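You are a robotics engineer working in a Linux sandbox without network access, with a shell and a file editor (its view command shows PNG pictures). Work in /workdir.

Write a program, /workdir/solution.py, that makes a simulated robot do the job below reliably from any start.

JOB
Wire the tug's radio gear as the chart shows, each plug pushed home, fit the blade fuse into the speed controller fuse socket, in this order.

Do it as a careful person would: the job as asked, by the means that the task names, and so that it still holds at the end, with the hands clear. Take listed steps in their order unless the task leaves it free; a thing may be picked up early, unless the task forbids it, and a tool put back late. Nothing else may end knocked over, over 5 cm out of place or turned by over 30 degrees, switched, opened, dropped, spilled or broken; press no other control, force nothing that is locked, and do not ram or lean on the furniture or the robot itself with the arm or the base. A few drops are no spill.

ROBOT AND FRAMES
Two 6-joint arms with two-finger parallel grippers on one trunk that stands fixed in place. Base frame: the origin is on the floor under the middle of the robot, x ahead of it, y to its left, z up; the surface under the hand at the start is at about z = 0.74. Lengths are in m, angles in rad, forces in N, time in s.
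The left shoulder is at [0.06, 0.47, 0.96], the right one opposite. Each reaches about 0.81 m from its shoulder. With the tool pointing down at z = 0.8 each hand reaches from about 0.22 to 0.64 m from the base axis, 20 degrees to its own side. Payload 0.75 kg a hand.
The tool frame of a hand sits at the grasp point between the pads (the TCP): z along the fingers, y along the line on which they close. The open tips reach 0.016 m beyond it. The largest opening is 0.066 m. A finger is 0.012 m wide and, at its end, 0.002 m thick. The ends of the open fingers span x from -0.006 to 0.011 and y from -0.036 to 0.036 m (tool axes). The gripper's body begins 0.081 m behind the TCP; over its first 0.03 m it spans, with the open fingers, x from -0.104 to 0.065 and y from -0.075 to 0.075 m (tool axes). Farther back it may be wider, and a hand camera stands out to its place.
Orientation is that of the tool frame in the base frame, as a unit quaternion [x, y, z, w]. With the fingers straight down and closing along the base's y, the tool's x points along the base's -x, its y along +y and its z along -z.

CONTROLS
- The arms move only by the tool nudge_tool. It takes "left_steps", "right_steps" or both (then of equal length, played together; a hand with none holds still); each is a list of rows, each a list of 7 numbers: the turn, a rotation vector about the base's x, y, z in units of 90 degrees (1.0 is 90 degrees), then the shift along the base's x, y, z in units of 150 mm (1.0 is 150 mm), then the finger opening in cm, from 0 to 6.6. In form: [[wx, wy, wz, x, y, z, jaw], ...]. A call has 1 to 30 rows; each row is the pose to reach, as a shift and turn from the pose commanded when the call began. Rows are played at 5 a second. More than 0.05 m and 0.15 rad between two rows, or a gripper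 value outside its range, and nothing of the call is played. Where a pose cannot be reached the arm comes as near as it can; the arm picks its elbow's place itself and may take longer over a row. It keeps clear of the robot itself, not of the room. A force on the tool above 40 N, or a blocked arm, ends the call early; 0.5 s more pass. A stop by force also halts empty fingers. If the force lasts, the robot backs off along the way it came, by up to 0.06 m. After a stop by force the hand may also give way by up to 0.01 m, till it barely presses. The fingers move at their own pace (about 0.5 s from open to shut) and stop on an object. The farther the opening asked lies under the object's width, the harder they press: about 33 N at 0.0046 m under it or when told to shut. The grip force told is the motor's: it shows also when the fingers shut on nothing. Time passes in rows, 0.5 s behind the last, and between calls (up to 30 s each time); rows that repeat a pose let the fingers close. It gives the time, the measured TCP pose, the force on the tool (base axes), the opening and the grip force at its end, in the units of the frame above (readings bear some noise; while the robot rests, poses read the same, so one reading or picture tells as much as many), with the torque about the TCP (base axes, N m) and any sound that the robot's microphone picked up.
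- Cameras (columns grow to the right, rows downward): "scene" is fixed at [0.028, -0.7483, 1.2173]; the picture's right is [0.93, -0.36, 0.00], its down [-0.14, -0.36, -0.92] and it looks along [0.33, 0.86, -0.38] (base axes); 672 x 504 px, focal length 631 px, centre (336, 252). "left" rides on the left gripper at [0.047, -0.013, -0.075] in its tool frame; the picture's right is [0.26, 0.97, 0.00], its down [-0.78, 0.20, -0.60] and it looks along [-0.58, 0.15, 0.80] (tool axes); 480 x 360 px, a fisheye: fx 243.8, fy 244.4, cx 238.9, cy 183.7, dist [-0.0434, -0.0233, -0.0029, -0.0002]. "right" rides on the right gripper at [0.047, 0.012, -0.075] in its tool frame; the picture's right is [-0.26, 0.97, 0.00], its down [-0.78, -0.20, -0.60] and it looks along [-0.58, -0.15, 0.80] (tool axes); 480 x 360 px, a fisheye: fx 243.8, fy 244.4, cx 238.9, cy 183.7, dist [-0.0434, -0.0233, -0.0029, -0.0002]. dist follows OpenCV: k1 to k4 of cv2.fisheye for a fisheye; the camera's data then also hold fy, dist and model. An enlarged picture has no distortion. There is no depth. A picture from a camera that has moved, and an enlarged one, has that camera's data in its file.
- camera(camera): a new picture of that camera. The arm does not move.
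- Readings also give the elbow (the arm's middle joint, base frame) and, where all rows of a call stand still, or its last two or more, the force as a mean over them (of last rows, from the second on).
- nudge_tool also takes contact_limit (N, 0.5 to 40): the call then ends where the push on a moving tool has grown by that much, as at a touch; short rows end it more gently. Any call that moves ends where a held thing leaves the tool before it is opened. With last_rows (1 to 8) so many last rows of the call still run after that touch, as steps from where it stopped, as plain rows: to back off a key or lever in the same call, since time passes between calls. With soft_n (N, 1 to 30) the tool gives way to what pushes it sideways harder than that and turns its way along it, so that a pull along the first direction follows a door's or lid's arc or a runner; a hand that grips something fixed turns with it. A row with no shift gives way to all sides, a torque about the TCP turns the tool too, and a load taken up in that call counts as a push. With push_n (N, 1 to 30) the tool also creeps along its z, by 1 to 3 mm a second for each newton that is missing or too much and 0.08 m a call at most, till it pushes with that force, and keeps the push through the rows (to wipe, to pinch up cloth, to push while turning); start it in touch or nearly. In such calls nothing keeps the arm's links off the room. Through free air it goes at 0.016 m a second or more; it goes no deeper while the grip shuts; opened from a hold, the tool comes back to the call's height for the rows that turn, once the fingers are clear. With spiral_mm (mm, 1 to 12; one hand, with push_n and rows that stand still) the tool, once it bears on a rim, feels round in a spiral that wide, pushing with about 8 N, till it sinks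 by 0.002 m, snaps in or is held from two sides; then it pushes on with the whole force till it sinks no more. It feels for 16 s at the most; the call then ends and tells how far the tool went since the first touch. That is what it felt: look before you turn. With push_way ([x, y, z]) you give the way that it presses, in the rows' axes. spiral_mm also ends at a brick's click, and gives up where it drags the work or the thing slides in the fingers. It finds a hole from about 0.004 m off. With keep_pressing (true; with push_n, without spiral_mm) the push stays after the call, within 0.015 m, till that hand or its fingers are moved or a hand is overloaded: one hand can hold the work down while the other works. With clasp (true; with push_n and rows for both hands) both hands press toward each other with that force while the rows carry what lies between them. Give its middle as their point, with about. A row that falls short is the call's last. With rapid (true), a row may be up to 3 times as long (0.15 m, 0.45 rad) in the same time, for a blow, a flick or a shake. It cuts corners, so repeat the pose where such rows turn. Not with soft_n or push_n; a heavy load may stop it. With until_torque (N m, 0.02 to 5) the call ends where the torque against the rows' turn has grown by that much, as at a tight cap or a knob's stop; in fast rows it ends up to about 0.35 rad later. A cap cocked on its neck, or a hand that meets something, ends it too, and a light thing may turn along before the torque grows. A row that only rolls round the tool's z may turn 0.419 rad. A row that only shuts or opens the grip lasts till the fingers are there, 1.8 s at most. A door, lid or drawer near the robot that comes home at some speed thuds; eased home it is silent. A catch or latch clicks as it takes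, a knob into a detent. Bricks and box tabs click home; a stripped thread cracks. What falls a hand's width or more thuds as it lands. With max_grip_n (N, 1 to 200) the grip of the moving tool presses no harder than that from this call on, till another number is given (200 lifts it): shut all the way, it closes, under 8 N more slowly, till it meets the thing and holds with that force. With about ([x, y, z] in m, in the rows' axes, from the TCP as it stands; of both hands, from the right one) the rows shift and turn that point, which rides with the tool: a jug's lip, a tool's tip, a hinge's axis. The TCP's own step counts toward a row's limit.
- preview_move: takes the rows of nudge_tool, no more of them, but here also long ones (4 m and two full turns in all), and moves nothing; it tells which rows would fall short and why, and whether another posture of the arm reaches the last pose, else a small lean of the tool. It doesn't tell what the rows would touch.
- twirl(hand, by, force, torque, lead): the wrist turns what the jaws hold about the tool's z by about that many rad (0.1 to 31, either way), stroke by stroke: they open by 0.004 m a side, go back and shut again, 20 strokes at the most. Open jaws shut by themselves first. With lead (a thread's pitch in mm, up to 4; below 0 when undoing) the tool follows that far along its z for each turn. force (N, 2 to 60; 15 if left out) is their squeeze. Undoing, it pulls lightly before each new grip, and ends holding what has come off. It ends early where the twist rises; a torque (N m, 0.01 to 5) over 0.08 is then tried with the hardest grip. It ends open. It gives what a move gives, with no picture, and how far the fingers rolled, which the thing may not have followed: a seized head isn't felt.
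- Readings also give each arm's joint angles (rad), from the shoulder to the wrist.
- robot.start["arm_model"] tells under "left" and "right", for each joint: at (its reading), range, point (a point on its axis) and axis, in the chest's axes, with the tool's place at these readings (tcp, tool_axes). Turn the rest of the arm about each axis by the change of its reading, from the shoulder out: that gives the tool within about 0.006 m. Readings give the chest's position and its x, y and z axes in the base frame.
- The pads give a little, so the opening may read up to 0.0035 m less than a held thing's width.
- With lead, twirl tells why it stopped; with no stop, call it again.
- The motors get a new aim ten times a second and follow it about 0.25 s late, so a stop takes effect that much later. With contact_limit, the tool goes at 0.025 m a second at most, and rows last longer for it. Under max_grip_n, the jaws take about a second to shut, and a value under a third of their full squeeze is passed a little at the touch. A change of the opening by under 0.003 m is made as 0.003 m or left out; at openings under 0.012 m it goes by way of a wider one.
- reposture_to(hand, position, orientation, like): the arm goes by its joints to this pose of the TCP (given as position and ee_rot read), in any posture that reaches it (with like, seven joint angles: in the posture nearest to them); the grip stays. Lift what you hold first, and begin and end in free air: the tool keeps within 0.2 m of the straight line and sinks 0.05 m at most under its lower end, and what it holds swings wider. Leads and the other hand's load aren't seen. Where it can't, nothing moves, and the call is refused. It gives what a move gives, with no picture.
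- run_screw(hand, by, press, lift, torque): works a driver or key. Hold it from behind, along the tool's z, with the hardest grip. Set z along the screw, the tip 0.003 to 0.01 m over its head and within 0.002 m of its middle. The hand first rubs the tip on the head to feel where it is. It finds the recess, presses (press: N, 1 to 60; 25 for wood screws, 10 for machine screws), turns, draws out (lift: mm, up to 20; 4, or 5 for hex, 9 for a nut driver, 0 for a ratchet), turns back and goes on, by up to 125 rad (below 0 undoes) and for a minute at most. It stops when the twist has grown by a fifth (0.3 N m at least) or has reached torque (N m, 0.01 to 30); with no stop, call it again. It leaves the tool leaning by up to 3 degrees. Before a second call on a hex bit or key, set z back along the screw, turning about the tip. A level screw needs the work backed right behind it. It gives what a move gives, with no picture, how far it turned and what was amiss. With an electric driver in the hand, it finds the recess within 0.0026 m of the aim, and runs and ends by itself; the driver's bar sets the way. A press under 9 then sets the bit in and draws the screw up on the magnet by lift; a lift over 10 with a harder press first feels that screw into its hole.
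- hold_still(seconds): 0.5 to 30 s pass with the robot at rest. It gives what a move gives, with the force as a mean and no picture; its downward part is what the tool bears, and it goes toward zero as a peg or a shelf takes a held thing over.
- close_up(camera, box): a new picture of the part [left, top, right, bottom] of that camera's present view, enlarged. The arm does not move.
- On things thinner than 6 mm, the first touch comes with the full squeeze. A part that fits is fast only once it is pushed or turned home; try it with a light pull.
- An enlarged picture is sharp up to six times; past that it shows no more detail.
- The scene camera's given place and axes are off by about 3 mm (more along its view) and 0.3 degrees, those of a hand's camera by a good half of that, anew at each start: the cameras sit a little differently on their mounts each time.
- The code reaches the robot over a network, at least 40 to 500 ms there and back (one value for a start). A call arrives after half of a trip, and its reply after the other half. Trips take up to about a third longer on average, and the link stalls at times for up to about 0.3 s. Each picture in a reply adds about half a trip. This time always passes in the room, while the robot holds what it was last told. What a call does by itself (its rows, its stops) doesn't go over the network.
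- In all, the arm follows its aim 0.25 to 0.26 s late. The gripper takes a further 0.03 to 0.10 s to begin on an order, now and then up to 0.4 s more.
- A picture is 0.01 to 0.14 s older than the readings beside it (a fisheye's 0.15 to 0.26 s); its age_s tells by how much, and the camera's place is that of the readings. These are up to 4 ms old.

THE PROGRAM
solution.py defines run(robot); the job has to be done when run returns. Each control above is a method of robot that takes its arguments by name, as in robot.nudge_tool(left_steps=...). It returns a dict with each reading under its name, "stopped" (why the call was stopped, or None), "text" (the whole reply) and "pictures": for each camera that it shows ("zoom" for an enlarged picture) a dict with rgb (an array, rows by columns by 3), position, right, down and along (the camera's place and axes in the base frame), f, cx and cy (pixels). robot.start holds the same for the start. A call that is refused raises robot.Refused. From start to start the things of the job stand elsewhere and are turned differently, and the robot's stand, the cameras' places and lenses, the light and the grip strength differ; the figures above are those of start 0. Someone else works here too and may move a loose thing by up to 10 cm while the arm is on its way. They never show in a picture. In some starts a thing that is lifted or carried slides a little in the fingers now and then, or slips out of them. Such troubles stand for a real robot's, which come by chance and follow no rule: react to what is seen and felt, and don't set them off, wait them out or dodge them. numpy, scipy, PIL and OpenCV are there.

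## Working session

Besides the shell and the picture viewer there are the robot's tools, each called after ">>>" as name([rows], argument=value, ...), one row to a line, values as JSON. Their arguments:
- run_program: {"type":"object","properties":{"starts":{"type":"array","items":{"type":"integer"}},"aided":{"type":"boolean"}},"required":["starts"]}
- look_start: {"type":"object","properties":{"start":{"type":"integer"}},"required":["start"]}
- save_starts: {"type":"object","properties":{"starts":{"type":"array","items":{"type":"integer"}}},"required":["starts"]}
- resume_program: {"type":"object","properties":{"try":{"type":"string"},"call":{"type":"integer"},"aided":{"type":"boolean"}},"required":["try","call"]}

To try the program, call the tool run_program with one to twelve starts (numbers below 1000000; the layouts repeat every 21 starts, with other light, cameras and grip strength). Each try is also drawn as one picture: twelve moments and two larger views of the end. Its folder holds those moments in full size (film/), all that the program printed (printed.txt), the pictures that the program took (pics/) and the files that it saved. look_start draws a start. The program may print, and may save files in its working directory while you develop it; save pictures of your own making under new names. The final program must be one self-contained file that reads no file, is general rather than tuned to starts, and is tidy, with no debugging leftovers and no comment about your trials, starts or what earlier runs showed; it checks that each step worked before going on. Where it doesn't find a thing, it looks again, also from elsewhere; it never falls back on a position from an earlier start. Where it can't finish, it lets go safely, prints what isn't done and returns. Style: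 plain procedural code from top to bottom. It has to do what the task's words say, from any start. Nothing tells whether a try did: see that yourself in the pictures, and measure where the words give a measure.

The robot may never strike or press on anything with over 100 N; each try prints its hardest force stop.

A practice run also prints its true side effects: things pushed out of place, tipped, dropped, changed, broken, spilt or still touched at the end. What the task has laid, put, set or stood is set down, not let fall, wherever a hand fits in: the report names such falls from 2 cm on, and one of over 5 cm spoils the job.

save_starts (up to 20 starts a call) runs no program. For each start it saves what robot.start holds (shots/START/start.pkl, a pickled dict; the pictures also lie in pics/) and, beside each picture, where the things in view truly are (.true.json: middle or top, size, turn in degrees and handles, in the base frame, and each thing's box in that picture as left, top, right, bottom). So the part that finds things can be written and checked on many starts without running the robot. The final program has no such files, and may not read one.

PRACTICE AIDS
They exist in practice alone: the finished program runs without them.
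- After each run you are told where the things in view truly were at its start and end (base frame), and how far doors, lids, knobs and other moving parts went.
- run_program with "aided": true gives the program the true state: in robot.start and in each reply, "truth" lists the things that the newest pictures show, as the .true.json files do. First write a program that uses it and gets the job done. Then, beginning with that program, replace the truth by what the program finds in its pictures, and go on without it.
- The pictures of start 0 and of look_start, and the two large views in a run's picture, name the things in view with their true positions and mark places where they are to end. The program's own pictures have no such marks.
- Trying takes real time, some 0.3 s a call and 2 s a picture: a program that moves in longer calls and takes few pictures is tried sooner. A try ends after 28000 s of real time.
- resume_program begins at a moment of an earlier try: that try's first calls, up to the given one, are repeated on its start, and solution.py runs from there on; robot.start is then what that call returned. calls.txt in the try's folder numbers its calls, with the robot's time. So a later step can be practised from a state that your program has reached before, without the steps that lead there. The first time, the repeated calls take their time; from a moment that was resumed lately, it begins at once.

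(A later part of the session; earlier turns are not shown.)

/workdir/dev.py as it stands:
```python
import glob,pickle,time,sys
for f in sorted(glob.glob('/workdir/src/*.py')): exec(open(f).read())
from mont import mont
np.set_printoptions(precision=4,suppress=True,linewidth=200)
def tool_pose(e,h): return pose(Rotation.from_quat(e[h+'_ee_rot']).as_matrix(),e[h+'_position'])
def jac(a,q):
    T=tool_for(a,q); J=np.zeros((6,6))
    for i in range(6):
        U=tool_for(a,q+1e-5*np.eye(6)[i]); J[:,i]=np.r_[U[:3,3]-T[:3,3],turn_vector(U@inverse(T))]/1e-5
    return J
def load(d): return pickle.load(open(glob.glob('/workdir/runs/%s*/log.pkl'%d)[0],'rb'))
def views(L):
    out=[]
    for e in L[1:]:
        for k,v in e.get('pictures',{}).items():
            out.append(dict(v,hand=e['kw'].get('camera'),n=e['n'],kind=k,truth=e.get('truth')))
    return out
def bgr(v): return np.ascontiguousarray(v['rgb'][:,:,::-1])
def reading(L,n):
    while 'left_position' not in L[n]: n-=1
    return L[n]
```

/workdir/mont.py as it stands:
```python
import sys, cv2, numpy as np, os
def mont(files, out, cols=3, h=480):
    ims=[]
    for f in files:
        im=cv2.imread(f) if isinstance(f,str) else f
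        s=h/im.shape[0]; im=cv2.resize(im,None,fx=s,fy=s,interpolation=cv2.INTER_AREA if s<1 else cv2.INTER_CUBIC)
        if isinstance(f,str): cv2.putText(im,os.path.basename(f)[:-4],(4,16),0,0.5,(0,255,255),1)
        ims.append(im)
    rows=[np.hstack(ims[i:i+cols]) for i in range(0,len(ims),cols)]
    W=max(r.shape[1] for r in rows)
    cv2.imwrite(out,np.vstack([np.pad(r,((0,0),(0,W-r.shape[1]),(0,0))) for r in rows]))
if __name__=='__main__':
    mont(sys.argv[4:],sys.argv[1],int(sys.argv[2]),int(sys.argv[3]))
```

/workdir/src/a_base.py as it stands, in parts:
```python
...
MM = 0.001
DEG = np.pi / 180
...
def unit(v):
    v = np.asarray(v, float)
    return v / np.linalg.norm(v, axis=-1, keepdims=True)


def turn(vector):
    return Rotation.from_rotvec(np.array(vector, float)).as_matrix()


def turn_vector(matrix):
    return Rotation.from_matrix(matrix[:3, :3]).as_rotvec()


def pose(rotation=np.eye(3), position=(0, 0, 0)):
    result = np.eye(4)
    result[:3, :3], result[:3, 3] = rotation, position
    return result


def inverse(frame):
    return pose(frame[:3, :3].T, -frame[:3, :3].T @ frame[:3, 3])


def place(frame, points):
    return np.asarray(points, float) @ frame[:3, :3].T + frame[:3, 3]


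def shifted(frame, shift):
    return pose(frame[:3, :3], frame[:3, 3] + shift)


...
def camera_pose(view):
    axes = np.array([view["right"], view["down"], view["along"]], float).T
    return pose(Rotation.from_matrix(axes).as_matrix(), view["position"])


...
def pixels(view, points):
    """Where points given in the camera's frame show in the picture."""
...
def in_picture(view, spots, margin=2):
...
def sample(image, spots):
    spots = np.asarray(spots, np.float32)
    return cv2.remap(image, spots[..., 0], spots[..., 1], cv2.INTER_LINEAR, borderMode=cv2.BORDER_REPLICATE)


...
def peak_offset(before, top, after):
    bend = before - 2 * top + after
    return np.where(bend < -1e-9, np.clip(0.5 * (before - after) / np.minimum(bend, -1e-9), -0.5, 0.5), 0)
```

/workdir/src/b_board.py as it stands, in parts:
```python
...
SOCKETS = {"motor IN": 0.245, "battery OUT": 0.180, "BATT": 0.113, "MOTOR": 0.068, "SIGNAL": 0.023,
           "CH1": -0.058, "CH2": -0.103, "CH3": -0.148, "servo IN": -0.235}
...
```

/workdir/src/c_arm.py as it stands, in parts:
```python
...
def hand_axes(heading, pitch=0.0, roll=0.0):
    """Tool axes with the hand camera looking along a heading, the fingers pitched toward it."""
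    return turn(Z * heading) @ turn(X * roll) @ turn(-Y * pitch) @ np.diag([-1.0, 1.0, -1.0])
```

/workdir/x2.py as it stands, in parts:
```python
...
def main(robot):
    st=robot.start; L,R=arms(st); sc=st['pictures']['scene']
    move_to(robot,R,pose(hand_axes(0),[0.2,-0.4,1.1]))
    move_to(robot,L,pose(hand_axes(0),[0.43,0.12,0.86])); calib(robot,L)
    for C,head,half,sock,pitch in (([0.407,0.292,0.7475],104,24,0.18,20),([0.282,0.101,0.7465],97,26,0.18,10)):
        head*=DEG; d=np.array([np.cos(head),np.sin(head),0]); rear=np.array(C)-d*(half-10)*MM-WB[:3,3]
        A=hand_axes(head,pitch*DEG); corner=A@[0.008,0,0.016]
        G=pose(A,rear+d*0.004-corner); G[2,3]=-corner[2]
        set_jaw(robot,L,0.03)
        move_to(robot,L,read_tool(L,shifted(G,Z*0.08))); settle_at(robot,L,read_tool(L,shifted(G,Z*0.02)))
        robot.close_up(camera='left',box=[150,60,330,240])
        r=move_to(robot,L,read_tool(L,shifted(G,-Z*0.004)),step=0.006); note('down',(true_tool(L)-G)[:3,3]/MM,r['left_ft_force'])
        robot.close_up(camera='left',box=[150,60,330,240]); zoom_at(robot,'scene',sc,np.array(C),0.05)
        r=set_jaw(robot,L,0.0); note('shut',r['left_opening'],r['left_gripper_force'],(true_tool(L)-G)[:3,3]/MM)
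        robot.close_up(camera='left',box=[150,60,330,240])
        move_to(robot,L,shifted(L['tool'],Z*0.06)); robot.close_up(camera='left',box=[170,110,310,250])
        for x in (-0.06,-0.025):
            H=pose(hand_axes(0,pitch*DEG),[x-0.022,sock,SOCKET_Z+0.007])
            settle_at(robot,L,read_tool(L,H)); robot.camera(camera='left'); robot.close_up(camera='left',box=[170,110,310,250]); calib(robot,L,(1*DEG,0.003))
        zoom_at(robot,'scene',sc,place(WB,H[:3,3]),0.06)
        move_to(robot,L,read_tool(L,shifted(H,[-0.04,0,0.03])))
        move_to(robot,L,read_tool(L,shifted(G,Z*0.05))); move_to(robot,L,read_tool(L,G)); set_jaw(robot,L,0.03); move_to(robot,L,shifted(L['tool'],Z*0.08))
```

View /workdir/tmp/m1.png

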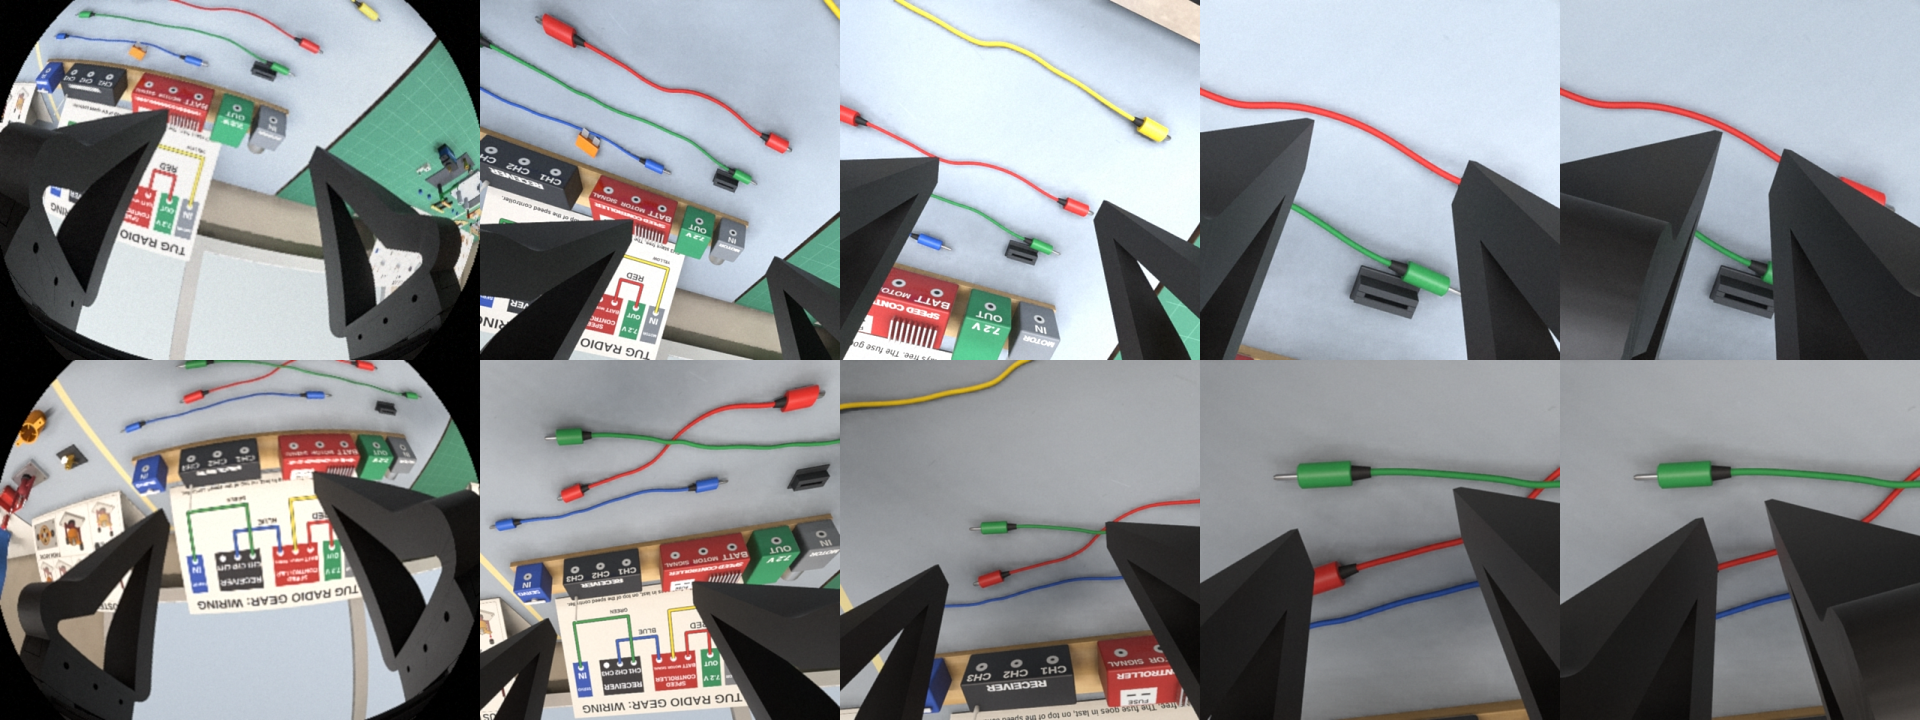

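```bash
cd /workdir; cat > src/b_outline.py <<'E'


# ---------------------------------------------------------------- colours and outlines

HUES = {"red": (0, 12), "orange": (29, 8), "yellow": (50, 8), "green": (128, 32), "blue": (222, 22)}


def ramp(value, low, high):
    return np.clip((value - low) / (high - low), 0, 1)


def feature(view, kind):
    """An image that is about 1 higher inside a part of this kind than around it."""
    if kind not in view:
        image = view["image"]
        top, bottom = image.max(2), image.min(2)
        if kind == "dark":
            view[kind] = -2 * np.log(top + 10)
        elif kind == "white":
            view[kind] = 2 * np.log(bottom + 10)
        else:
            hue, spread = HUES[kind]
            off = abs((cv2.cvtColor(image, cv2.COLOR_RGB2HSV)[..., 0] - hue + 180) % 360 - 180)
            view[kind] = ramp((top - bottom) / (top + 8), 0.2, 0.45) * ramp(off, 1.6 * spread, spread)
    return view[kind]


def line_marks(kind, first, last, outward, count):
    """Outline marks of a straight edge: kind, point, direction along it, a direction out of the part."""
    first, last = np.array(first, float), np.array(last, float)
    return [(kind, first + share * (last - first), unit(last - first), outward)
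            for share in (np.arange(count) + 0.5) / count]


def stack_marks(marks):
    return [np.array(column) for column in zip(*marks)]


def project_marks(view, frames, marks):
    """Pixels of outline marks, and their outward normals, for one pose in the camera's frame or many."""
    _, points, along, outward = marks
    spots, ahead, out = [pixels(view, p @ np.swapaxes(frames[..., :3, :3], -1, -2) + frames[..., None, :3, 3])
                         for p in (points, points + 1e-4 * along, points + 1e-4 * outward)]
    normals = unit((ahead - spots)[..., ::-1] * [1, -1] + 1e-12)
    return spots, normals * np.sign(((out - spots) * normals).sum(-1, keepdims=True))


def contrast(view, kinds, spots, normals, width):
    """How much the picture looks like the part just inside each spot, and unlike it just outside."""
    result = np.zeros(spots.shape[:-1])
    for kind in set(kinds):
        mine, image = kinds == kind, feature(view, kind)
        step = width * normals[:, mine]
        result[:, mine] = sample(image, spots[:, mine] - step) - sample(image, spots[:, mine] + step)
    return np.clip(result, -0.3, 1) * in_picture(view, spots)


def edges_near(view, kinds, spots, normals, reach):
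    """The offset of the best edge along each normal, in pixels, and a weight for it."""
    steps = np.arange(-reach - 2, reach + 3.0)
    strip = spots + steps[:, None, None] * normals
    colours = sample(view["image"], strip)
    slope = np.linalg.norm(colours[2:] - colours[:-2], axis=2) / np.sqrt(20 + colours[1:-1].max(2))
    fits = contrast(view, kinds, strip[2:-2], np.broadcast_to(normals, strip[2:-2].shape), 3.5)
    tops = (slope[1:-1] >= slope[:-2]) & (slope[1:-1] >= slope[2:])
    strength = tops * np.minimum(slope[1:-1], 2.5) / 2.5 * np.maximum(fits, 0)
    best = np.argmax((strength + 0.01 * slope[1:-1] * (strength > 0)) * np.exp(-(steps[2:-2, None] / reach) ** 2), 0)
    each = np.arange(len(spots))
    offsets = steps[best + 2] + peak_offset(slope[best, each], slope[best + 1, each], slope[best + 2, each])
    return offsets, strength[best, each]


def changed(frame, changes):
    """The frame turned by changes[:3] and shifted by changes[3:], both in its own axes."""
    changes = np.asarray(changes, float)
    steps = np.zeros(changes.shape[:-1] + (4, 4))
    steps[..., :3, :3], steps[..., :3, 3], steps[..., 3, 3] = turn(changes[..., :3]), changes[..., 3:], 1
    return frame @ steps


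def fit_outline(view, outline, prior, doubt, search=None):
    """The pose of a part whose outline best fits the picture, and the share of the outline that was seen.

    The doubt of the prior pose and the search, a (span, count) for some of the six freedoms, are in the part's axes.
    """
    prior, doubt = inverse(view["pose"]) @ prior, np.array(doubt, float)
    scale = view["f"] / np.linalg.norm(prior[:3, 3])
    change = np.zeros(6)
    if search:
        spans = [np.linspace(-search[k][0], search[k][0], search[k][1]) if k in search else [0] for k in range(6)]
        tried = np.array(list(itertools.product(*spans)))
        marks = [column[::2] for column in stack_marks(outline(inverse(prior)[:3, 3]))]
        spots, normals = project_marks(view, changed(prior, tried), marks)
        scores = sum(contrast(view, marks[0], spots, normals, width * scale).mean(1) for width in (0.8 * MM, 1.8 * MM))
        change = tried[np.argmax(scores)]
    for reach in (2.0, 1.5, 1.0, 0.7, 0.5, 0.5):
        reach = int(max(3, reach * MM * scale))
        marks = stack_marks(outline(inverse(changed(prior, change))[:3, 3]))
        spots, normals = project_marks(view, changed(prior, change + 1e-5 * np.eye(7, 6, -1)), marks)
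        slopes = ((spots[1:] - spots[0]) * normals[0]).sum(2).T / 1e-5
        offsets, strength = edges_near(view, marks[0], spots[0], normals[0], reach)
        step, noise = np.zeros(6), 0.5 + 0.35 * MM * scale
        for softness in (3, 2, 1, 1):
            weights = strength / (1 + ((offsets - slopes @ step) / (softness * 0.2 * reach)) ** 2) / noise ** 2
            step = np.linalg.solve(slopes.T @ (weights[:, None] * slopes) + np.diag(doubt ** -2),
                                   slopes.T @ (weights * offsets) - change / doubt ** 2)
        change = change + step
    seen = (strength > 0.15) & (abs(offsets - slopes @ step) < 1 + 0.2 * MM * scale)
    return view["pose"] @ changed(prior, change), seen.mean()
E
cat > t7.py <<'E'
from dev import *
from scipy.optimize import least_squares
def prep(v,pose_=np.eye(4),gains=np.ones(3)):
    v['image']=cv2.GaussianBlur(v['rgb'].astype(np.float32)*np.float32(gains),(0,0),0.8); v['pose']=pose_; return v
def fo(p,o):
    xr,xf,zt,t,kr,ko,kf,g=p; m=[]
    for s in (1,-1):
        A=np.array([xr,s*(o/2+g),zt]); B=A+s*t*Y; C=np.array([xf,s*(o/2+g),zt])
        m+=line_marks('dark',B+0.001*np.array([kr,s*ko,-1]),B+0.016*np.array([kr,s*ko,-1]),s*Y,14)
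        m+=line_marks('dark',A+0.1*(C-A),A+0.9*(C-A),Z,10)
        m+=line_marks('dark',C+0.001*np.array([-kf,0,-1]),C+0.016*np.array([-kf,0,-1]),-X,14)
    return m
P=np.array([0.008,-0.004,0.016,0.002,0.38,0.32,0.38,0])
D=[]
for s in (1,4,8,11,13,20):
    L=load('018_start%d/'%s if 0 else '018_start%d'%s) if s!=1 else pickle.load(open('runs/018_start1/log.pkl','rb'))
    for v in views(L):
        if v['n'] in (8,11,14,20,23,26):
            e=reading(L,v['n']); h=v['hand']
            prep(v,inverse(tool_pose(e,h))@camera_pose(v)); v['o']=e[h+'_opening']; v['key']=(s,h); D.append(v)
keys=sorted(set(v['key'] for v in D)); S={}
for v in D:
    if v['o']>0.06:
        T,q=fit_outline(v,lambda e:fo(P,v['o']),np.eye(4),[1e-4]*3+[0.004]*3,{3:(0.006,9),4:(0.006,9),5:(0.006,9)}); S[v['key']]=T[:3,3]; print(v['key'],T[:3,3]/MM,q)
for reach in (10,6,4,3):
    obs=[]
    for v in D:
        mk=stack_marks(fo(P,v['o'])); sp,n=project_marks(v,inverse(v['pose'])@pose(position=S[v['key']]),mk)
        off,w=edges_near(v,mk[0],sp,n,reach); obs.append((sp+off[:,None]*n,n,w))
    def res(x):
        r=[]
        for v,(t,n,w) in zip(D,obs):
            k=keys.index(v['key']); pts=stack_marks(fo(x[:8],v['o']))[1]+x[8+3*k:11+3*k]
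            r.append(((pixels(v,place(inverse(v['pose']),pts))-t)*n).sum(1)*np.sqrt(w))
        return np.r_[np.concatenate(r),x[8:]/0.002*0.5,x[8:].reshape(-1,3).mean(0)[1]/0.0003]
    x=least_squares(res,np.r_[P,np.concatenate([S[k] for k in keys])],loss='soft_l1',f_scale=0.5,x_scale=np.r_[[1e-3]*4,[.02]*3,[1e-3]*(1+3*len(keys))],max_nfev=6)
    P=x.x[:8]; S={k:x.x[8+3*i:11+3*i] for i,k in enumerate(keys)}; print(P*1000,np.median(abs(x.fun)))
for v in D:
    T,q=fit_outline(v,lambda e:fo(P,v['o']),np.eye(4),[1e-4]*3+[0.004]*3,{3:(0.006,9),4:(0.006,9),5:(0.006,9)}); print(v['key'],round(v['o'],4),T[:3,3]/MM,S[v['key']]/MM,round(q,2))
E
time ./py t7.py
```

```text
(1, 'left') [-2.3487 -1.0883  1.9001] 0.4342105263157895
(1, 'right') [-3.5165  2.3098 -1.624 ] 0.42105263157894735
(4, 'left') [1.1284 0.2566 2.6672] 0.39473684210526316
(4, 'right') [-1.1915 -0.106  -1.7002] 0.4342105263157895
(8, 'left') [-1.2969 -3.6966 -0.5014] 0.3684210526315789
(8, 'right') [ 1.2669  0.968  -2.0376] 0.35526315789473684
(11, 'left') [-0.4004 -1.0071 -3.7402] 0.3815789473684211
(11, 'right') [-0.1805 -1.6426 -0.1625] 0.42105263157894735
(13, 'left') [-0.4212 -2.4194 -2.8302] 0.3684210526315789
(13, 'right') [ 0.8164  1.9331 -6.2811] 0.3684210526315789
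(20, 'left') [ 1.4064 -1.1736 -1.7834] 0.35526315789473684
(20, 'right') [ 0.3706 -0.6456 -5.8236] 0.3815789473684211
[  7.5931  -0.2331  19.0882   1.1427 255.0454 303.2454 366.964    0.6344] 0.973955680511235
[  7.747   -0.2327  19.097    1.1971 254.7242 303.5139 365.9036   0.4168] 1.0055010992617395
[  7.9008  -0.2544  19.1304   1.3561 254.6659 304.2123 365.3415   0.3748] 0.6228149074075616
[  8.2852  -2.2249  17.4428   0.9182 201.7156 434.8612 104.8673   0.2481] 0.3924027366245748
(1, 'left') 0.066 [-1.4742 -1.1236  1.1974] [-1.5104 -0.9834  1.5866] 0.99
(1, 'left') 0.0299 [-1.3127 -0.9322  1.7521] [-1.5104 -0.9834  1.5866] 0.91
(1, 'left') 0.012 [-1.2066 -1.1625  0.6361] [-1.5104 -0.9834  1.5866] 0.68
(1, 'right') 0.066 [-3.6624  0.7514  0.8503] [-3.738   0.6705  0.5525] 0.95
(1, 'right') 0.0299 [-3.7837  0.6391  0.653 ] [-3.738   0.6705  0.5525] 0.82
(1, 'right') 0.012 [-3.353  0.69  -0.307] [-3.738   0.6705  0.5525] 0.68
(4, 'left') 0.0661 [2.1808 0.2173 1.9207] [2.0029 0.2062 2.66  ] 0.96
(4, 'left') 0.03 [ 2.4074 -0.0818  1.4795] [2.0029 0.2062 2.66  ] 0.82
(4, 'left') 0.0122 [2.3323 0.09   1.8481] [2.0029 0.2062 2.66  ] 0.68
(4, 'right') 0.0661 [ 0.0668 -0.132  -2.436 ] [-0.3455 -0.088  -1.4904] 0.96
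(4, 'right') 0.03 [-0.2815 -0.1221 -1.4442] [-0.3455 -0.088  -1.4904] 0.89
(4, 'right') 0.0122 [-0.6767 -0.1999 -0.4633] [-0.3455 -0.088  -1.4904] 0.68
(8, 'left') 0.066 [-1.5354 -2.1668  2.2336] [-1.7146 -2.4104  1.8378] 0.95
(8, 'left') 0.03 [-1.5752 -2.3674  2.1576] [-1.7146 -2.4104  1.8378] 0.8
(8, 'left') 0.012 [-1.1585 -2.5247  0.7858] [-1.7146 -2.4104  1.8378] 0.68
(8, 'right') 0.066 [ 1.4044 -0.6528  0.4912] [ 1.4465 -0.368   0.2447] 0.96
(8, 'right') 0.03 [ 1.1827 -0.605   1.0833] [ 1.4465 -0.368   0.2447] 0.92
(8, 'right') 0.012 [ 1.3539 -0.3526  0.5883] [ 1.4465 -0.368   0.2447] 0.68
(11, 'left') 0.066 [-0.3368  0.5912 -1.2448] [-0.1662  0.2563 -1.3378] 0.96
(11, 'left') 0.0299 [-0.4487  0.4371 -0.5996] [-0.1662  0.2563 -1.3378] 0.91
(11, 'left') 0.0121 [-0.4376  0.4243 -0.3194] [-0.1662  0.2563 -1.3378] 0.68
(11, 'right') 0.066 [ 0.8694 -1.5847 -0.9275] [ 0.5199 -1.5967 -0.7903] 0.96
(11, 'right') 0.0299 [ 0.5663 -1.6701 -0.7213] [ 0.5199 -1.5967 -0.7903] 0.86
(11, 'right') 0.0121 [ 0.2652 -1.5474 -0.3061] [ 0.5199 -1.5967 -0.7903] 0.68
(13, 'left') 0.066 [-0.3742 -0.8208 -0.4217] [-0.292  -0.9443 -0.2947] 0.99
(13, 'left') 0.03 [-0.7505 -0.6499  0.8266] [-0.292  -0.9443 -0.2947] 0.89
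(13, 'left') 0.012 [-0.38   -0.8745  0.7686] [-0.292  -0.9443 -0.2947] 0.68
(13, 'right') 0.066 [-1.6093  1.5583  2.5414] [ 0.4855  2.117  -1.5912] 0.99
(13, 'right') 0.03 [-0.5991  1.7883  2.0575] [ 0.4855  2.117  -1.5912] 0.82
(13, 'right') 0.012 [-0.5441  1.9665  1.0197] [ 0.4855  2.117  -1.5912] 0.68
(20, 'left') 0.066 [1.1642 0.271  0.594 ] [1.3564 0.1944 0.2165] 0.95
(20, 'left') 0.03 [1.4531 0.1391 0.0807] [1.3564 0.1944 0.2165] 0.82
(20, 'left') 0.012 [1.3175 0.2494 0.2826] [1.3564 0.1944 0.2165] 0.66
(20, 'right') 0.066 [ 0.4066 -2.1065 -3.7722] [ 0.2672 -1.9664 -3.9349] 0.95
(20, 'right') 0.03 [-0.0159 -2.0829 -3.2714] [ 0.2672 -1.9664 -3.9349] 0.8
(20, 'right') 0.012 [-0.6432 -2.5235 -1.449 ] [ 0.2672 -1.9664 -3.9349] 0.74
real	0m12.326s
user	0m13.270s
sys	0m0.224s
```

```bash
cd /workdir; cat >> dev.py <<'E'
def prep(v,pose_=np.eye(4),gains=np.ones(3)):
    v['image']=cv2.GaussianBlur(v['rgb'].astype(np.float32)*np.float32(gains),(0,0),0.8); v['pose']=pose_; return v
def draw(v,outline,T,im=None,col=(0,255,255),up=2):
    if im is None: im=cv2.resize(cv2.convertScaleAbs(bgr(v),alpha=1.3),None,fx=up,fy=up,interpolation=cv2.INTER_CUBIC)
    F=inverse(v['pose'])@T; mk=stack_marks(outline(inverse(F)[:3,3])); sp,n=project_marks(v,F,mk)
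    for p in (sp+0.5)*up-0.5: cv2.circle(im,(int(round(p[0]*8)),int(round(p[1]*8))),10,col,-1,cv2.LINE_AA,3)
    return im
def load(d): return pickle.load(open((glob.glob('/workdir/runs/%s/log.pkl'%d)+glob.glob('/workdir/runs/%s*/log.pkl'%d))[0],'rb'))
E
sed -i 's/^P=np.array.*/P=np.array([8.2852,-2.2249,17.4428,0.9182,201.7156,434.8612,104.8673,0.2481])\/1000/; s/for reach in (10,6,4,3)/for reach in (5,4,3,3)/; s/max_nfev=6/max_nfev=12/; s/; print(v\[.key.\],T\[:3,3\]\/MM,q)//' t7.py
cat >> t7.py <<'E'
mont([draw(v,lambda e:fo(P,v['o']),pose(position=S[v['key']])) for v in D[24:30:]],'tmp/m1.png',3,560)
E
./py t7.py | cut -c1-100 | (head -4; tail -12)
```

```text
[  7.948   -2.0523  17.6488   1.5135 200.4361 439.2667 124.1481   0.148 ] 0.38221192130160975
[  7.9977  -1.9386  17.4675   1.6388 199.4007 441.2799 125.8402   0.0956] 0.3554437004570393
[  8.0152  -1.8691  17.3536   1.7461 199.4781 441.2452 127.2229   0.0595] 0.336124078597182
[  8.0189  -1.8531  17.32     1.7791 199.4516 441.2151 127.3563   0.0496] 0.32943205915578266
```

View /workdir/tmp/m1.png

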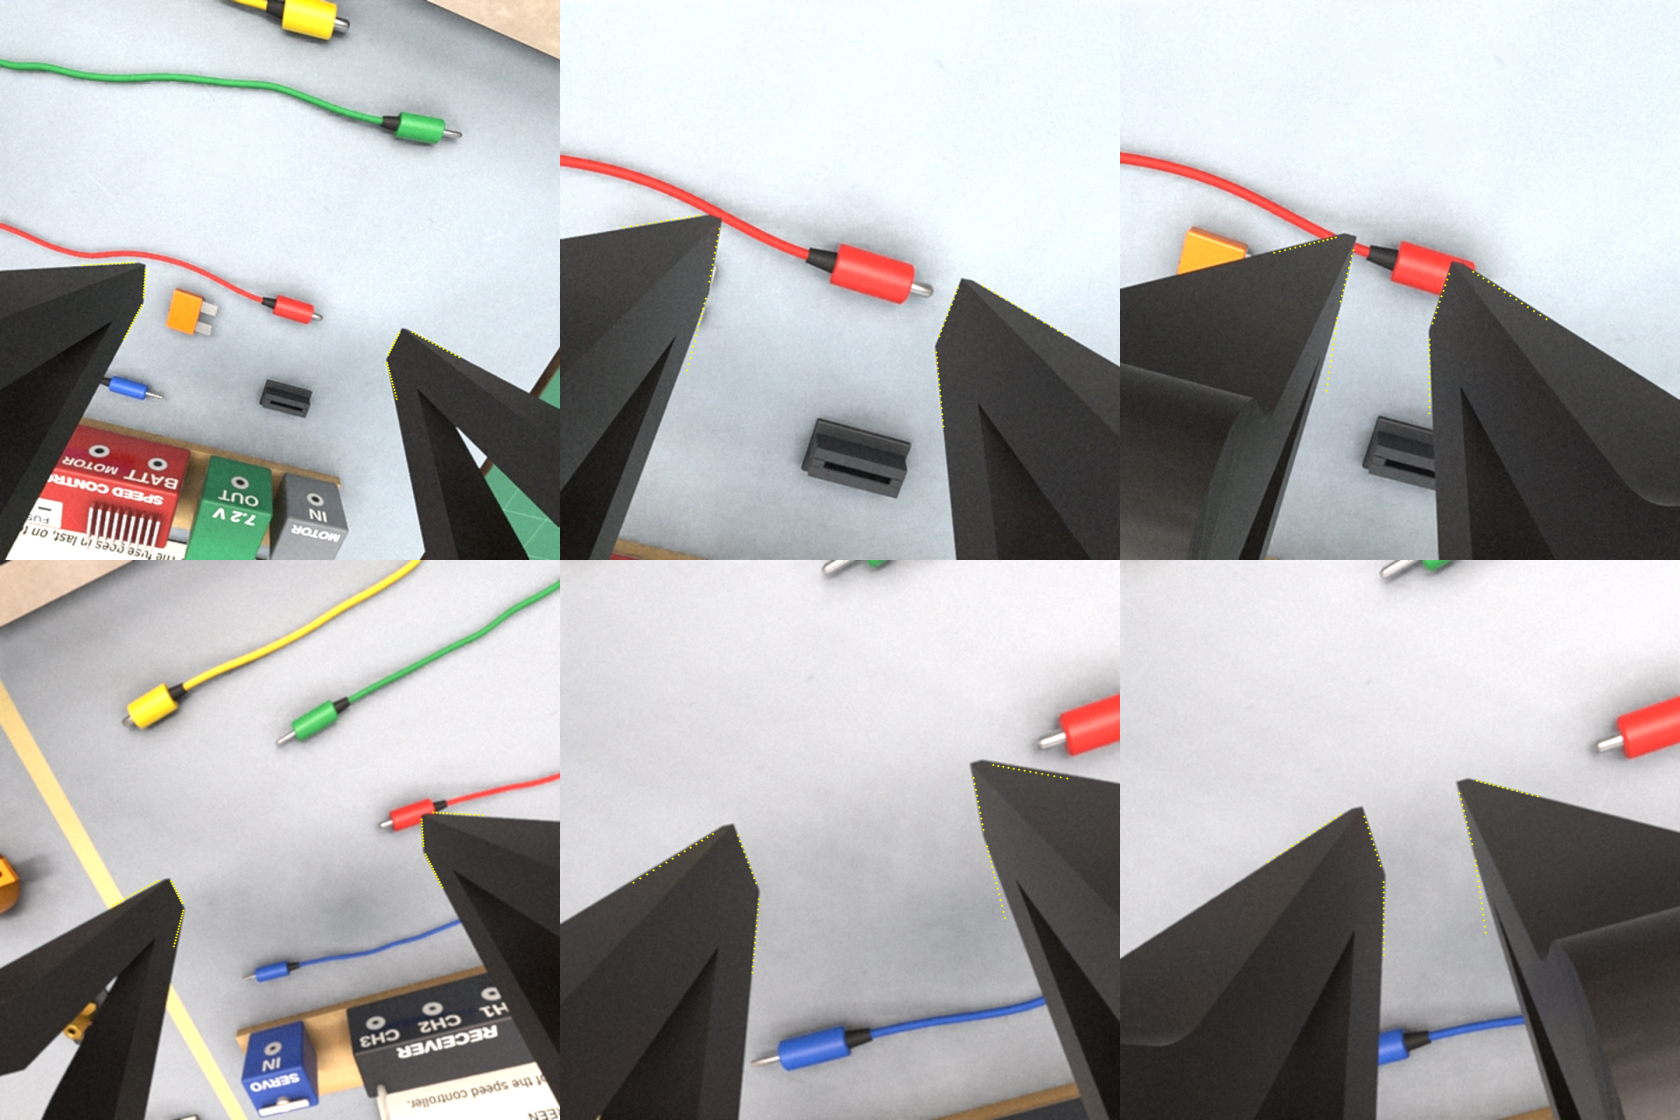

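```bash
cd /workdir; python3 - <<'E'
s=open('t7.py').read()
s=s.replace("xr,xf,zt,t,kr,ko,kf,g=p","xr,xf,zt,t,kr,ko,kf,g,ki,dy,dz=p").replace("C=np.array([xf,s*(o/2+g),zt])","C=np.array([xf,s*(o/2+g+dy),zt+dz])").replace("[-kf,0,-1]","[-kf,s*ki,-1]")
s=s.replace("104.8673,0.2481]","104.8673,0.2481,30,0,0]").replace("x[:8]","x[:11]").replace("x[8+3*k:11+3*k]","x[11+3*k:14+3*k]").replace("x[8:]","x[11:]").replace("x.x[8+3*i:11+3*i]","x.x[11+3*i:14+3*i]").replace("[1e-3]*(1+3*len(keys))","1e-3,.02,[1e-3]*(2+3*len(keys))").replace("(5,4,3,3)","(10,8,6,4,3)").replace("loss='soft_l1',f_scale=0.5","loss='soft_l1',f_scale=1")
open('t7.py','w').write(s)
E
./py t7.py | cut -c1-130 > tmp/o.txt; head -5 tmp/o.txt; tail -18 tmp/o.txt
```

```text
[  8.0978  -1.5065  16.7297   2.1178 201.3662 437.2077 302.3143  -0.0759  85.7373  -0.0882  -0.2198] 0.3015778363683641
[  8.1081  -1.4651  16.7118   2.1268 199.9554 440.5146 362.1714  -0.0819 101.8654  -0.0867  -0.2361] 0.29791317829499503
[  8.1068  -1.4723  16.7198   2.1224 199.4908 441.2788 365.2718  -0.0802 102.6767  -0.0863  -0.2349] 0.2924261294083533
[  8.1066  -1.4719  16.7254   2.117  199.3001 441.6058 365.3924  -0.0786 102.6911  -0.0873  -0.2388] 0.2921666461055772
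[  8.1083  -1.4723  16.7217   2.1167 199.0561 442.1853 365.1791  -0.0795 102.6324  -0.0862  -0.2338] 0.2919657394806637
(11, 'left') 0.066 [-0.1374  0.592  -1.3289] [-0.0496  0.3801 -1.3232] 1.0
(11, 'left') 0.0299 [ 0.006   0.3011 -1.5618] [-0.0496  0.3801 -1.3232] 1.0
(11, 'left') 0.0121 [-0.0454  0.4179 -1.164 ] [-0.0496  0.3801 -1.3232] 0.84
(11, 'right') 0.066 [ 1.0645 -1.5808 -1.0174] [ 0.8599 -1.5537 -1.4215] 0.99
(11, 'right') 0.0299 [ 0.8941 -1.5821 -1.454 ] [ 0.8599 -1.5537 -1.4215] 0.96
(11, 'right') 0.0121 [ 0.5334 -1.5931 -0.8338] [ 0.8599 -1.5537 -1.4215] 0.87
(13, 'left') 0.066 [-0.1374 -0.8335 -0.6118] [-0.106  -0.8566 -0.2932] 1.0
(13, 'left') 0.03 [-0.2155 -0.8266 -0.3769] [-0.106  -0.8566 -0.2932] 1.0
(13, 'left') 0.012 [ 0.0932 -0.9014 -0.2578] [-0.106  -0.8566 -0.2932] 0.84
(13, 'right') 0.066 [-1.3988  1.5456  2.4606] [-0.9879  1.5885  2.5951] 1.0
(13, 'right') 0.03 [-0.6315  1.5863  2.4433] [-0.9879  1.5885  2.5951] 1.0
(13, 'right') 0.012 [-0.6913  1.7576  1.5875] [-0.9879  1.5885  2.5951] 0.87
(20, 'left') 0.066 [1.3498 0.2645 0.5666] [1.4006 0.3597 0.4245] 1.0
(20, 'left') 0.03 [1.4009 0.3704 0.5771] [1.4006 0.3597 0.4245] 1.0
(20, 'left') 0.012 [ 1.5479  0.3267 -0.1165] [1.4006 0.3597 0.4245] 0.82
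(20, 'right') 0.066 [ 0.6097 -2.0907 -3.8587] [ 0.3934 -2.1    -3.9587] 1.0
(20, 'right') 0.03 [ 0.2199 -2.0946 -3.5688] [ 0.3934 -2.1    -3.9587] 1.0
(20, 'right') 0.012 [ 0.1659 -2.2535 -3.4168] [ 0.3934 -2.1    -3.9587] 0.84
```

```bash
cd /workdir; cat > src/b_parts.py <<'E'


# ---------------------------------------------------------------- the parts
# A plug's frame is in the middle of its body, with x toward the pin.

LEADS = {"red": {"radius": 0.0075, "pin": 0.010, "length": 0.22},
         "yellow": {"radius": 0.0075, "pin": 0.010, "length": 0.32},
         "blue": {"radius": 0.0065, "pin": 0.014, "length": 0.25},
         "green": {"radius": 0.0065, "pin": 0.014, "length": 0.31}}
HALF_BODY, SLEEVE = 0.014, 0.010
FINGERTIP = np.array([0.0081, 0, 0.0165])


def arc_marks(kind, x, radius, angles, outward):
    """Outline marks on a circle about the x axis; outward is a share along the axis and one away from it."""
    rims = [np.array([0, np.cos(angle), np.sin(angle)]) for angle in angles]
    return [(kind, x * X + radius * rim, np.cross(X, rim), outward[0] * X + outward[1] * rim) for rim in rims]


def plug_outline(colour, eye):
    radius = LEADS[colour]["radius"] * 0.985
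    facing = np.arctan2(eye[2], eye[1])
    side = np.arccos(min(radius / np.hypot(eye[1], eye[2]), 1))
    marks = []
    for angle in (facing - side, facing + side):
        rim = np.array([0, np.cos(angle), np.sin(angle)])
        marks += line_marks(colour, radius * rim - 0.013 * X, radius * rim + 0.013 * X, rim, 14)
        marks += line_marks("dark", 0.0034 * rim - 0.018 * X, 0.0026 * rim - 0.0235 * X, rim, 6)
    near = facing + side * np.linspace(-0.8, 0.8, 16)
    far = facing + np.pi + np.outer([-1, 1], np.linspace(0.75, 1.3, 5)).ravel()
    for end in (-1, 1):
        if end * eye[0] < HALF_BODY:
            marks += arc_marks(colour, end * HALF_BODY, radius, near, (end, 0))
        else:
            marks += arc_marks(colour, end * HALF_BODY, radius, far, (0, 1))
    if eye[0] < -2 * HALF_BODY:
        marks += arc_marks(colour, -HALF_BODY, 0.0038, near[::2] + 0.05, (0, -1))
    return marks


def ring_outline(name):
    angles = np.linspace(0, 2 * np.pi, 32, endpoint=False)
    return (arc_marks("white", 0, 0.0072, angles, (0, 1))
            + arc_marks("white", 0, 0.00355 if SOCKETS[name] > 0.05 else 0.0025, angles[::2], (0, -1)))


def finger_outline(opening):
    marks = []
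    for side in (-1, 1):
        rear = FINGERTIP + side * (opening / 2 - 0.0001) * Y
        outer, front = rear + side * 0.0021 * Y, rear + [-0.0096, -side * 0.0001, -0.0002]
        for corner, rise, outward in ((outer, [0.2, side * 0.442, -1], side * Y), (front, [-0.365, side * 0.103, -1], -X)):
            marks += line_marks("dark", corner + 0.001 * np.array(rise), corner + 0.016 * np.array(rise), outward, 14)
        marks += line_marks("dark", 0.9 * rear + 0.1 * front, 0.1 * rear + 0.9 * front, Z, 10)
    return marks
E
cat > t8.py <<'E'
from dev import *
L=load('007'); ims=[]
for v in views(L):
    if v['kind']!='zoom' or v['hand']=='scene': continue
    e=reading(L,v['n']); h=v['hand']
    if e[h+'_opening']>0.02: continue
    col='red' if v['n']<40 else 'green'
    prep(v,inverse(tool_pose(e,h))@camera_pose(v),[1.1,1.02,0.93])
    T=pose(hand_axes(0,20*DEG)); T=shifted(T,[-0.010,0,0]-place(T,FINGERTIP)-[0,0,LEADS[col]['radius']])
    P0=inverse(T); t=time.time()
    P,q=fit_outline(v,lambda e:plug_outline(col,e),P0,[1e-4,0.3,0.05,0.006,0.003,0.003],{1:(0.3,7),3:(0.008,9),4:(0.004,5),5:(0.004,3)})
    D=inverse(P0)@P
    tr=[t_ for t_ in v['truth'] if t_['name']==col+' plug']; tr=min(tr,key=lambda t_:np.linalg.norm(np.array(t_['centre'])-e[h+'_position']))
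    print(v['n'],round(v['f']),turn_vector(D)/DEG,D[:3,3]/MM,round(q,2),tr['centre'],tr['tilt'],round(time.time()-t,2))
    ims.append(draw(v,lambda e:plug_outline(col,e),P))
mont([ims[i] for i in (1,2,3,7,8,10)],'tmp/m1.png',3,600)
E
./py t8.py
```

```text
16 547 [ 0.     -3.9097 -1.2687] [ 6.5537 -0.4778  1.0025] 0.8 [0.41, 0.292, 0.749] 91 0.05
18 780 [ 0.     -3.7559 -1.1426] [ 6.0653 -0.3437  1.1919] 0.77 [0.41, 0.292, 0.804] 91 0.05
24 780 [ 0.     -3.1833 -0.6161] [ 5.5114 -0.4394  1.7285] 0.84 [0.445, 0.179, 0.78] 93 0.05
25 295 [ 0.     -4.3987 -1.1135] [ 6.2986 -0.4647  1.2316] 0.96 [0.445, 0.179, 0.78] 93 0.05
31 780 [ 0.     -1.9722 -0.0512] [ 3.4194 -0.9241  2.7382] 0.76 [0.481, 0.18, 0.782] 93 0.05
32 295 [ 0.     -3.8589 -0.3789] [ 5.6003 -0.6027  1.1385] 0.92 [0.481, 0.18, 0.782] 93 0.05
50 547 [  0.     -11.2516  -0.5127] [ 2.3845 -0.6067  1.3001] 0.84 [0.283, 0.1, 0.747] 90 0.05
52 780 [-0.    -9.966 -0.009] [ 0.9192 -0.3613  1.7641] 0.77 [0.283, 0.099, 0.804] 90 0.05
59 780 [  0.     -12.3342   0.3953] [ 3.7556 -0.3355  0.2935] 0.95 [0.443, 0.18, 0.777] 92 0.05
60 295 [  0.     -11.6046  -0.0305] [ 3.0496 -0.5343  0.7681] 0.95 [0.443, 0.18, 0.777] 92 0.05
66 780 [  0.     -14.7103  -0.464 ] [ 3.4237 -0.1698  1.3876] 0.66 [0.48, 0.179, 0.779] 92 0.05
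67 295 [  0.     -10.7674  -0.0482] [ 1.7417 -0.3741  1.8236] 0.7 [0.48, 0.179, 0.779] 92 0.05
```

View /workdir/tmp/m1.png

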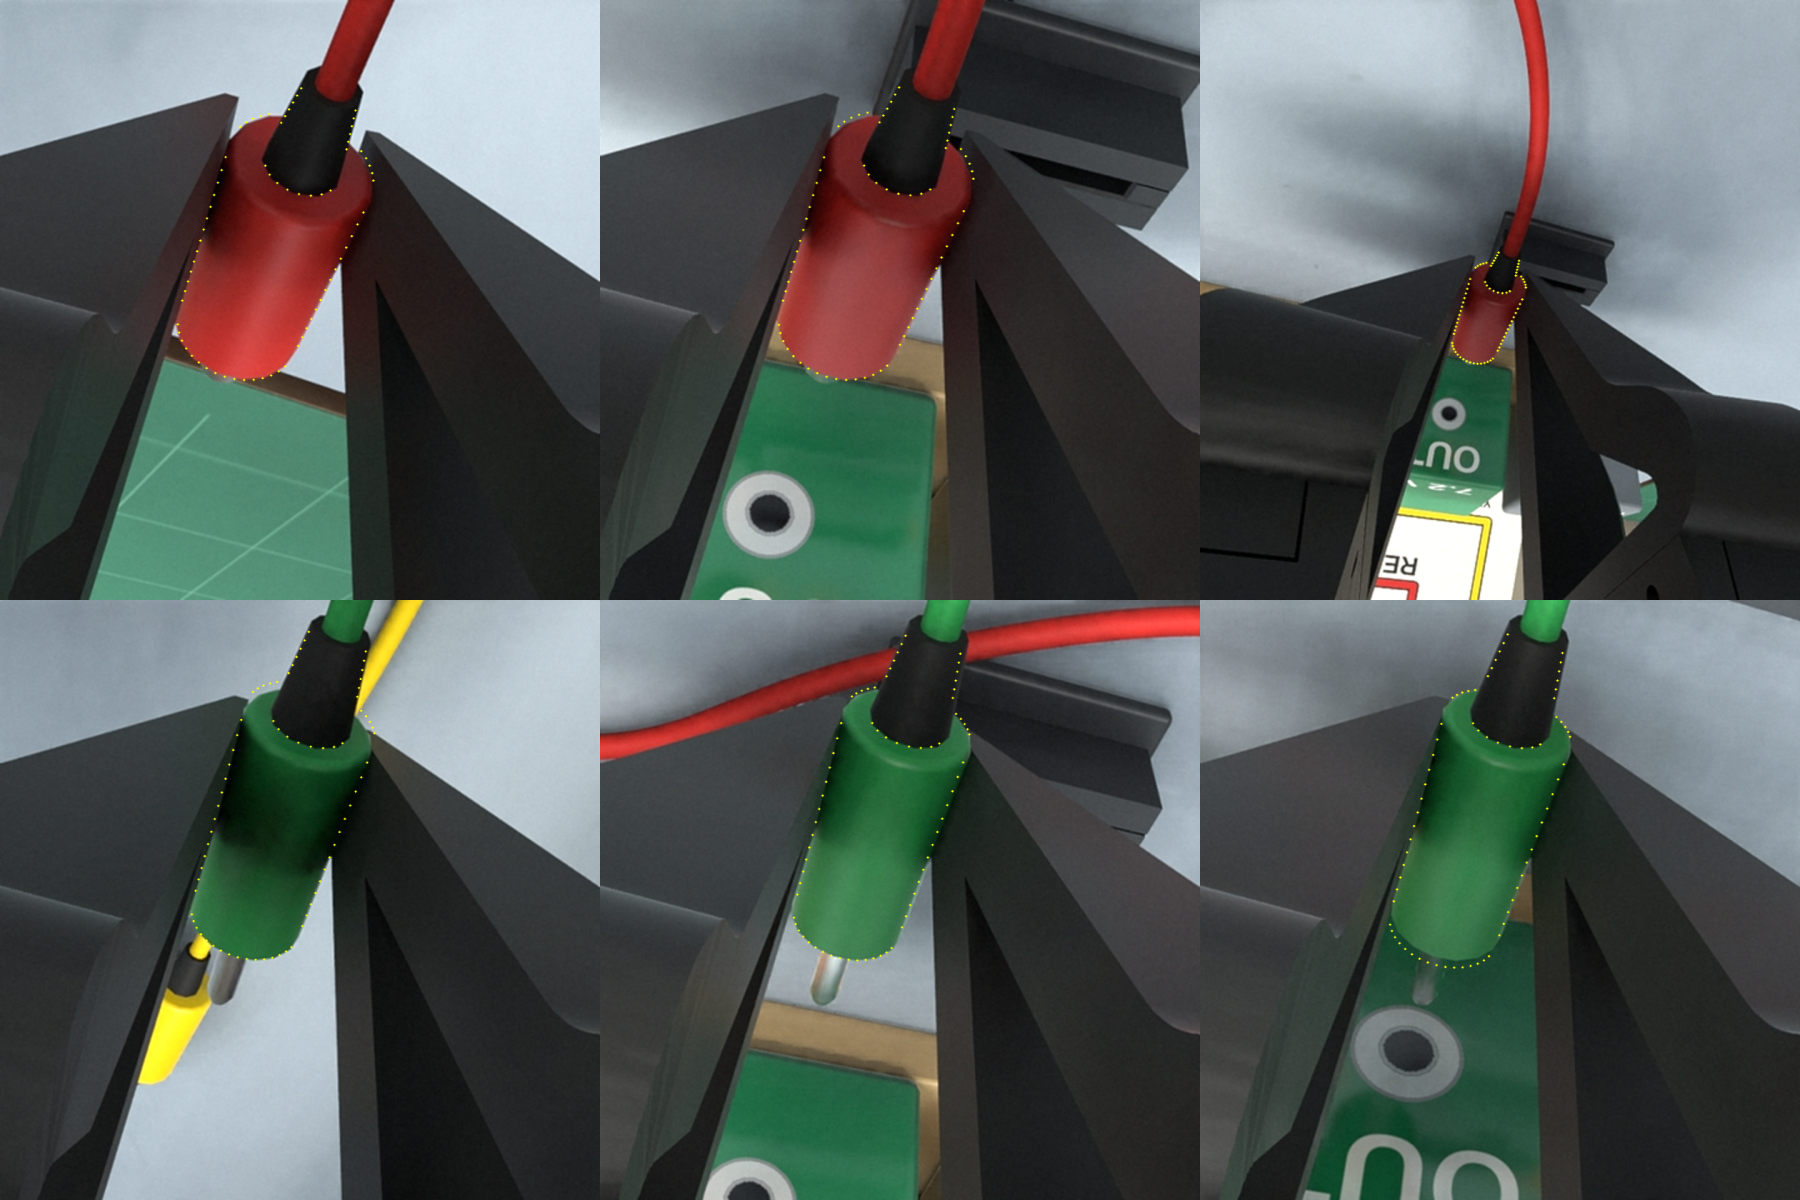

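```bash
cd /workdir; cat > t9.py <<'E'
from dev import *
L=load('006'); V=[v for v in views(L) if v['kind']=='zoom']
print([(v['n'],v['hand'],round(v['f'])) for v in V])
mont([bgr(v) for v in V],'tmp/m1.png',6,280)
E
./py t9.py
```

```text
[(8, 'left', 386), (9, 'scene', 2223), (10, 'scene', 5677), (13, 'left', 386), (14, 'scene', 2223), (15, 'scene', 5677), (22, 'scene', 2223), (23, 'scene', 5677), (26, 'scene', 2223), (27, 'scene', 5677), (34, 'left', 499), (39, 'left', 499), (44, 'left', 500)]
```

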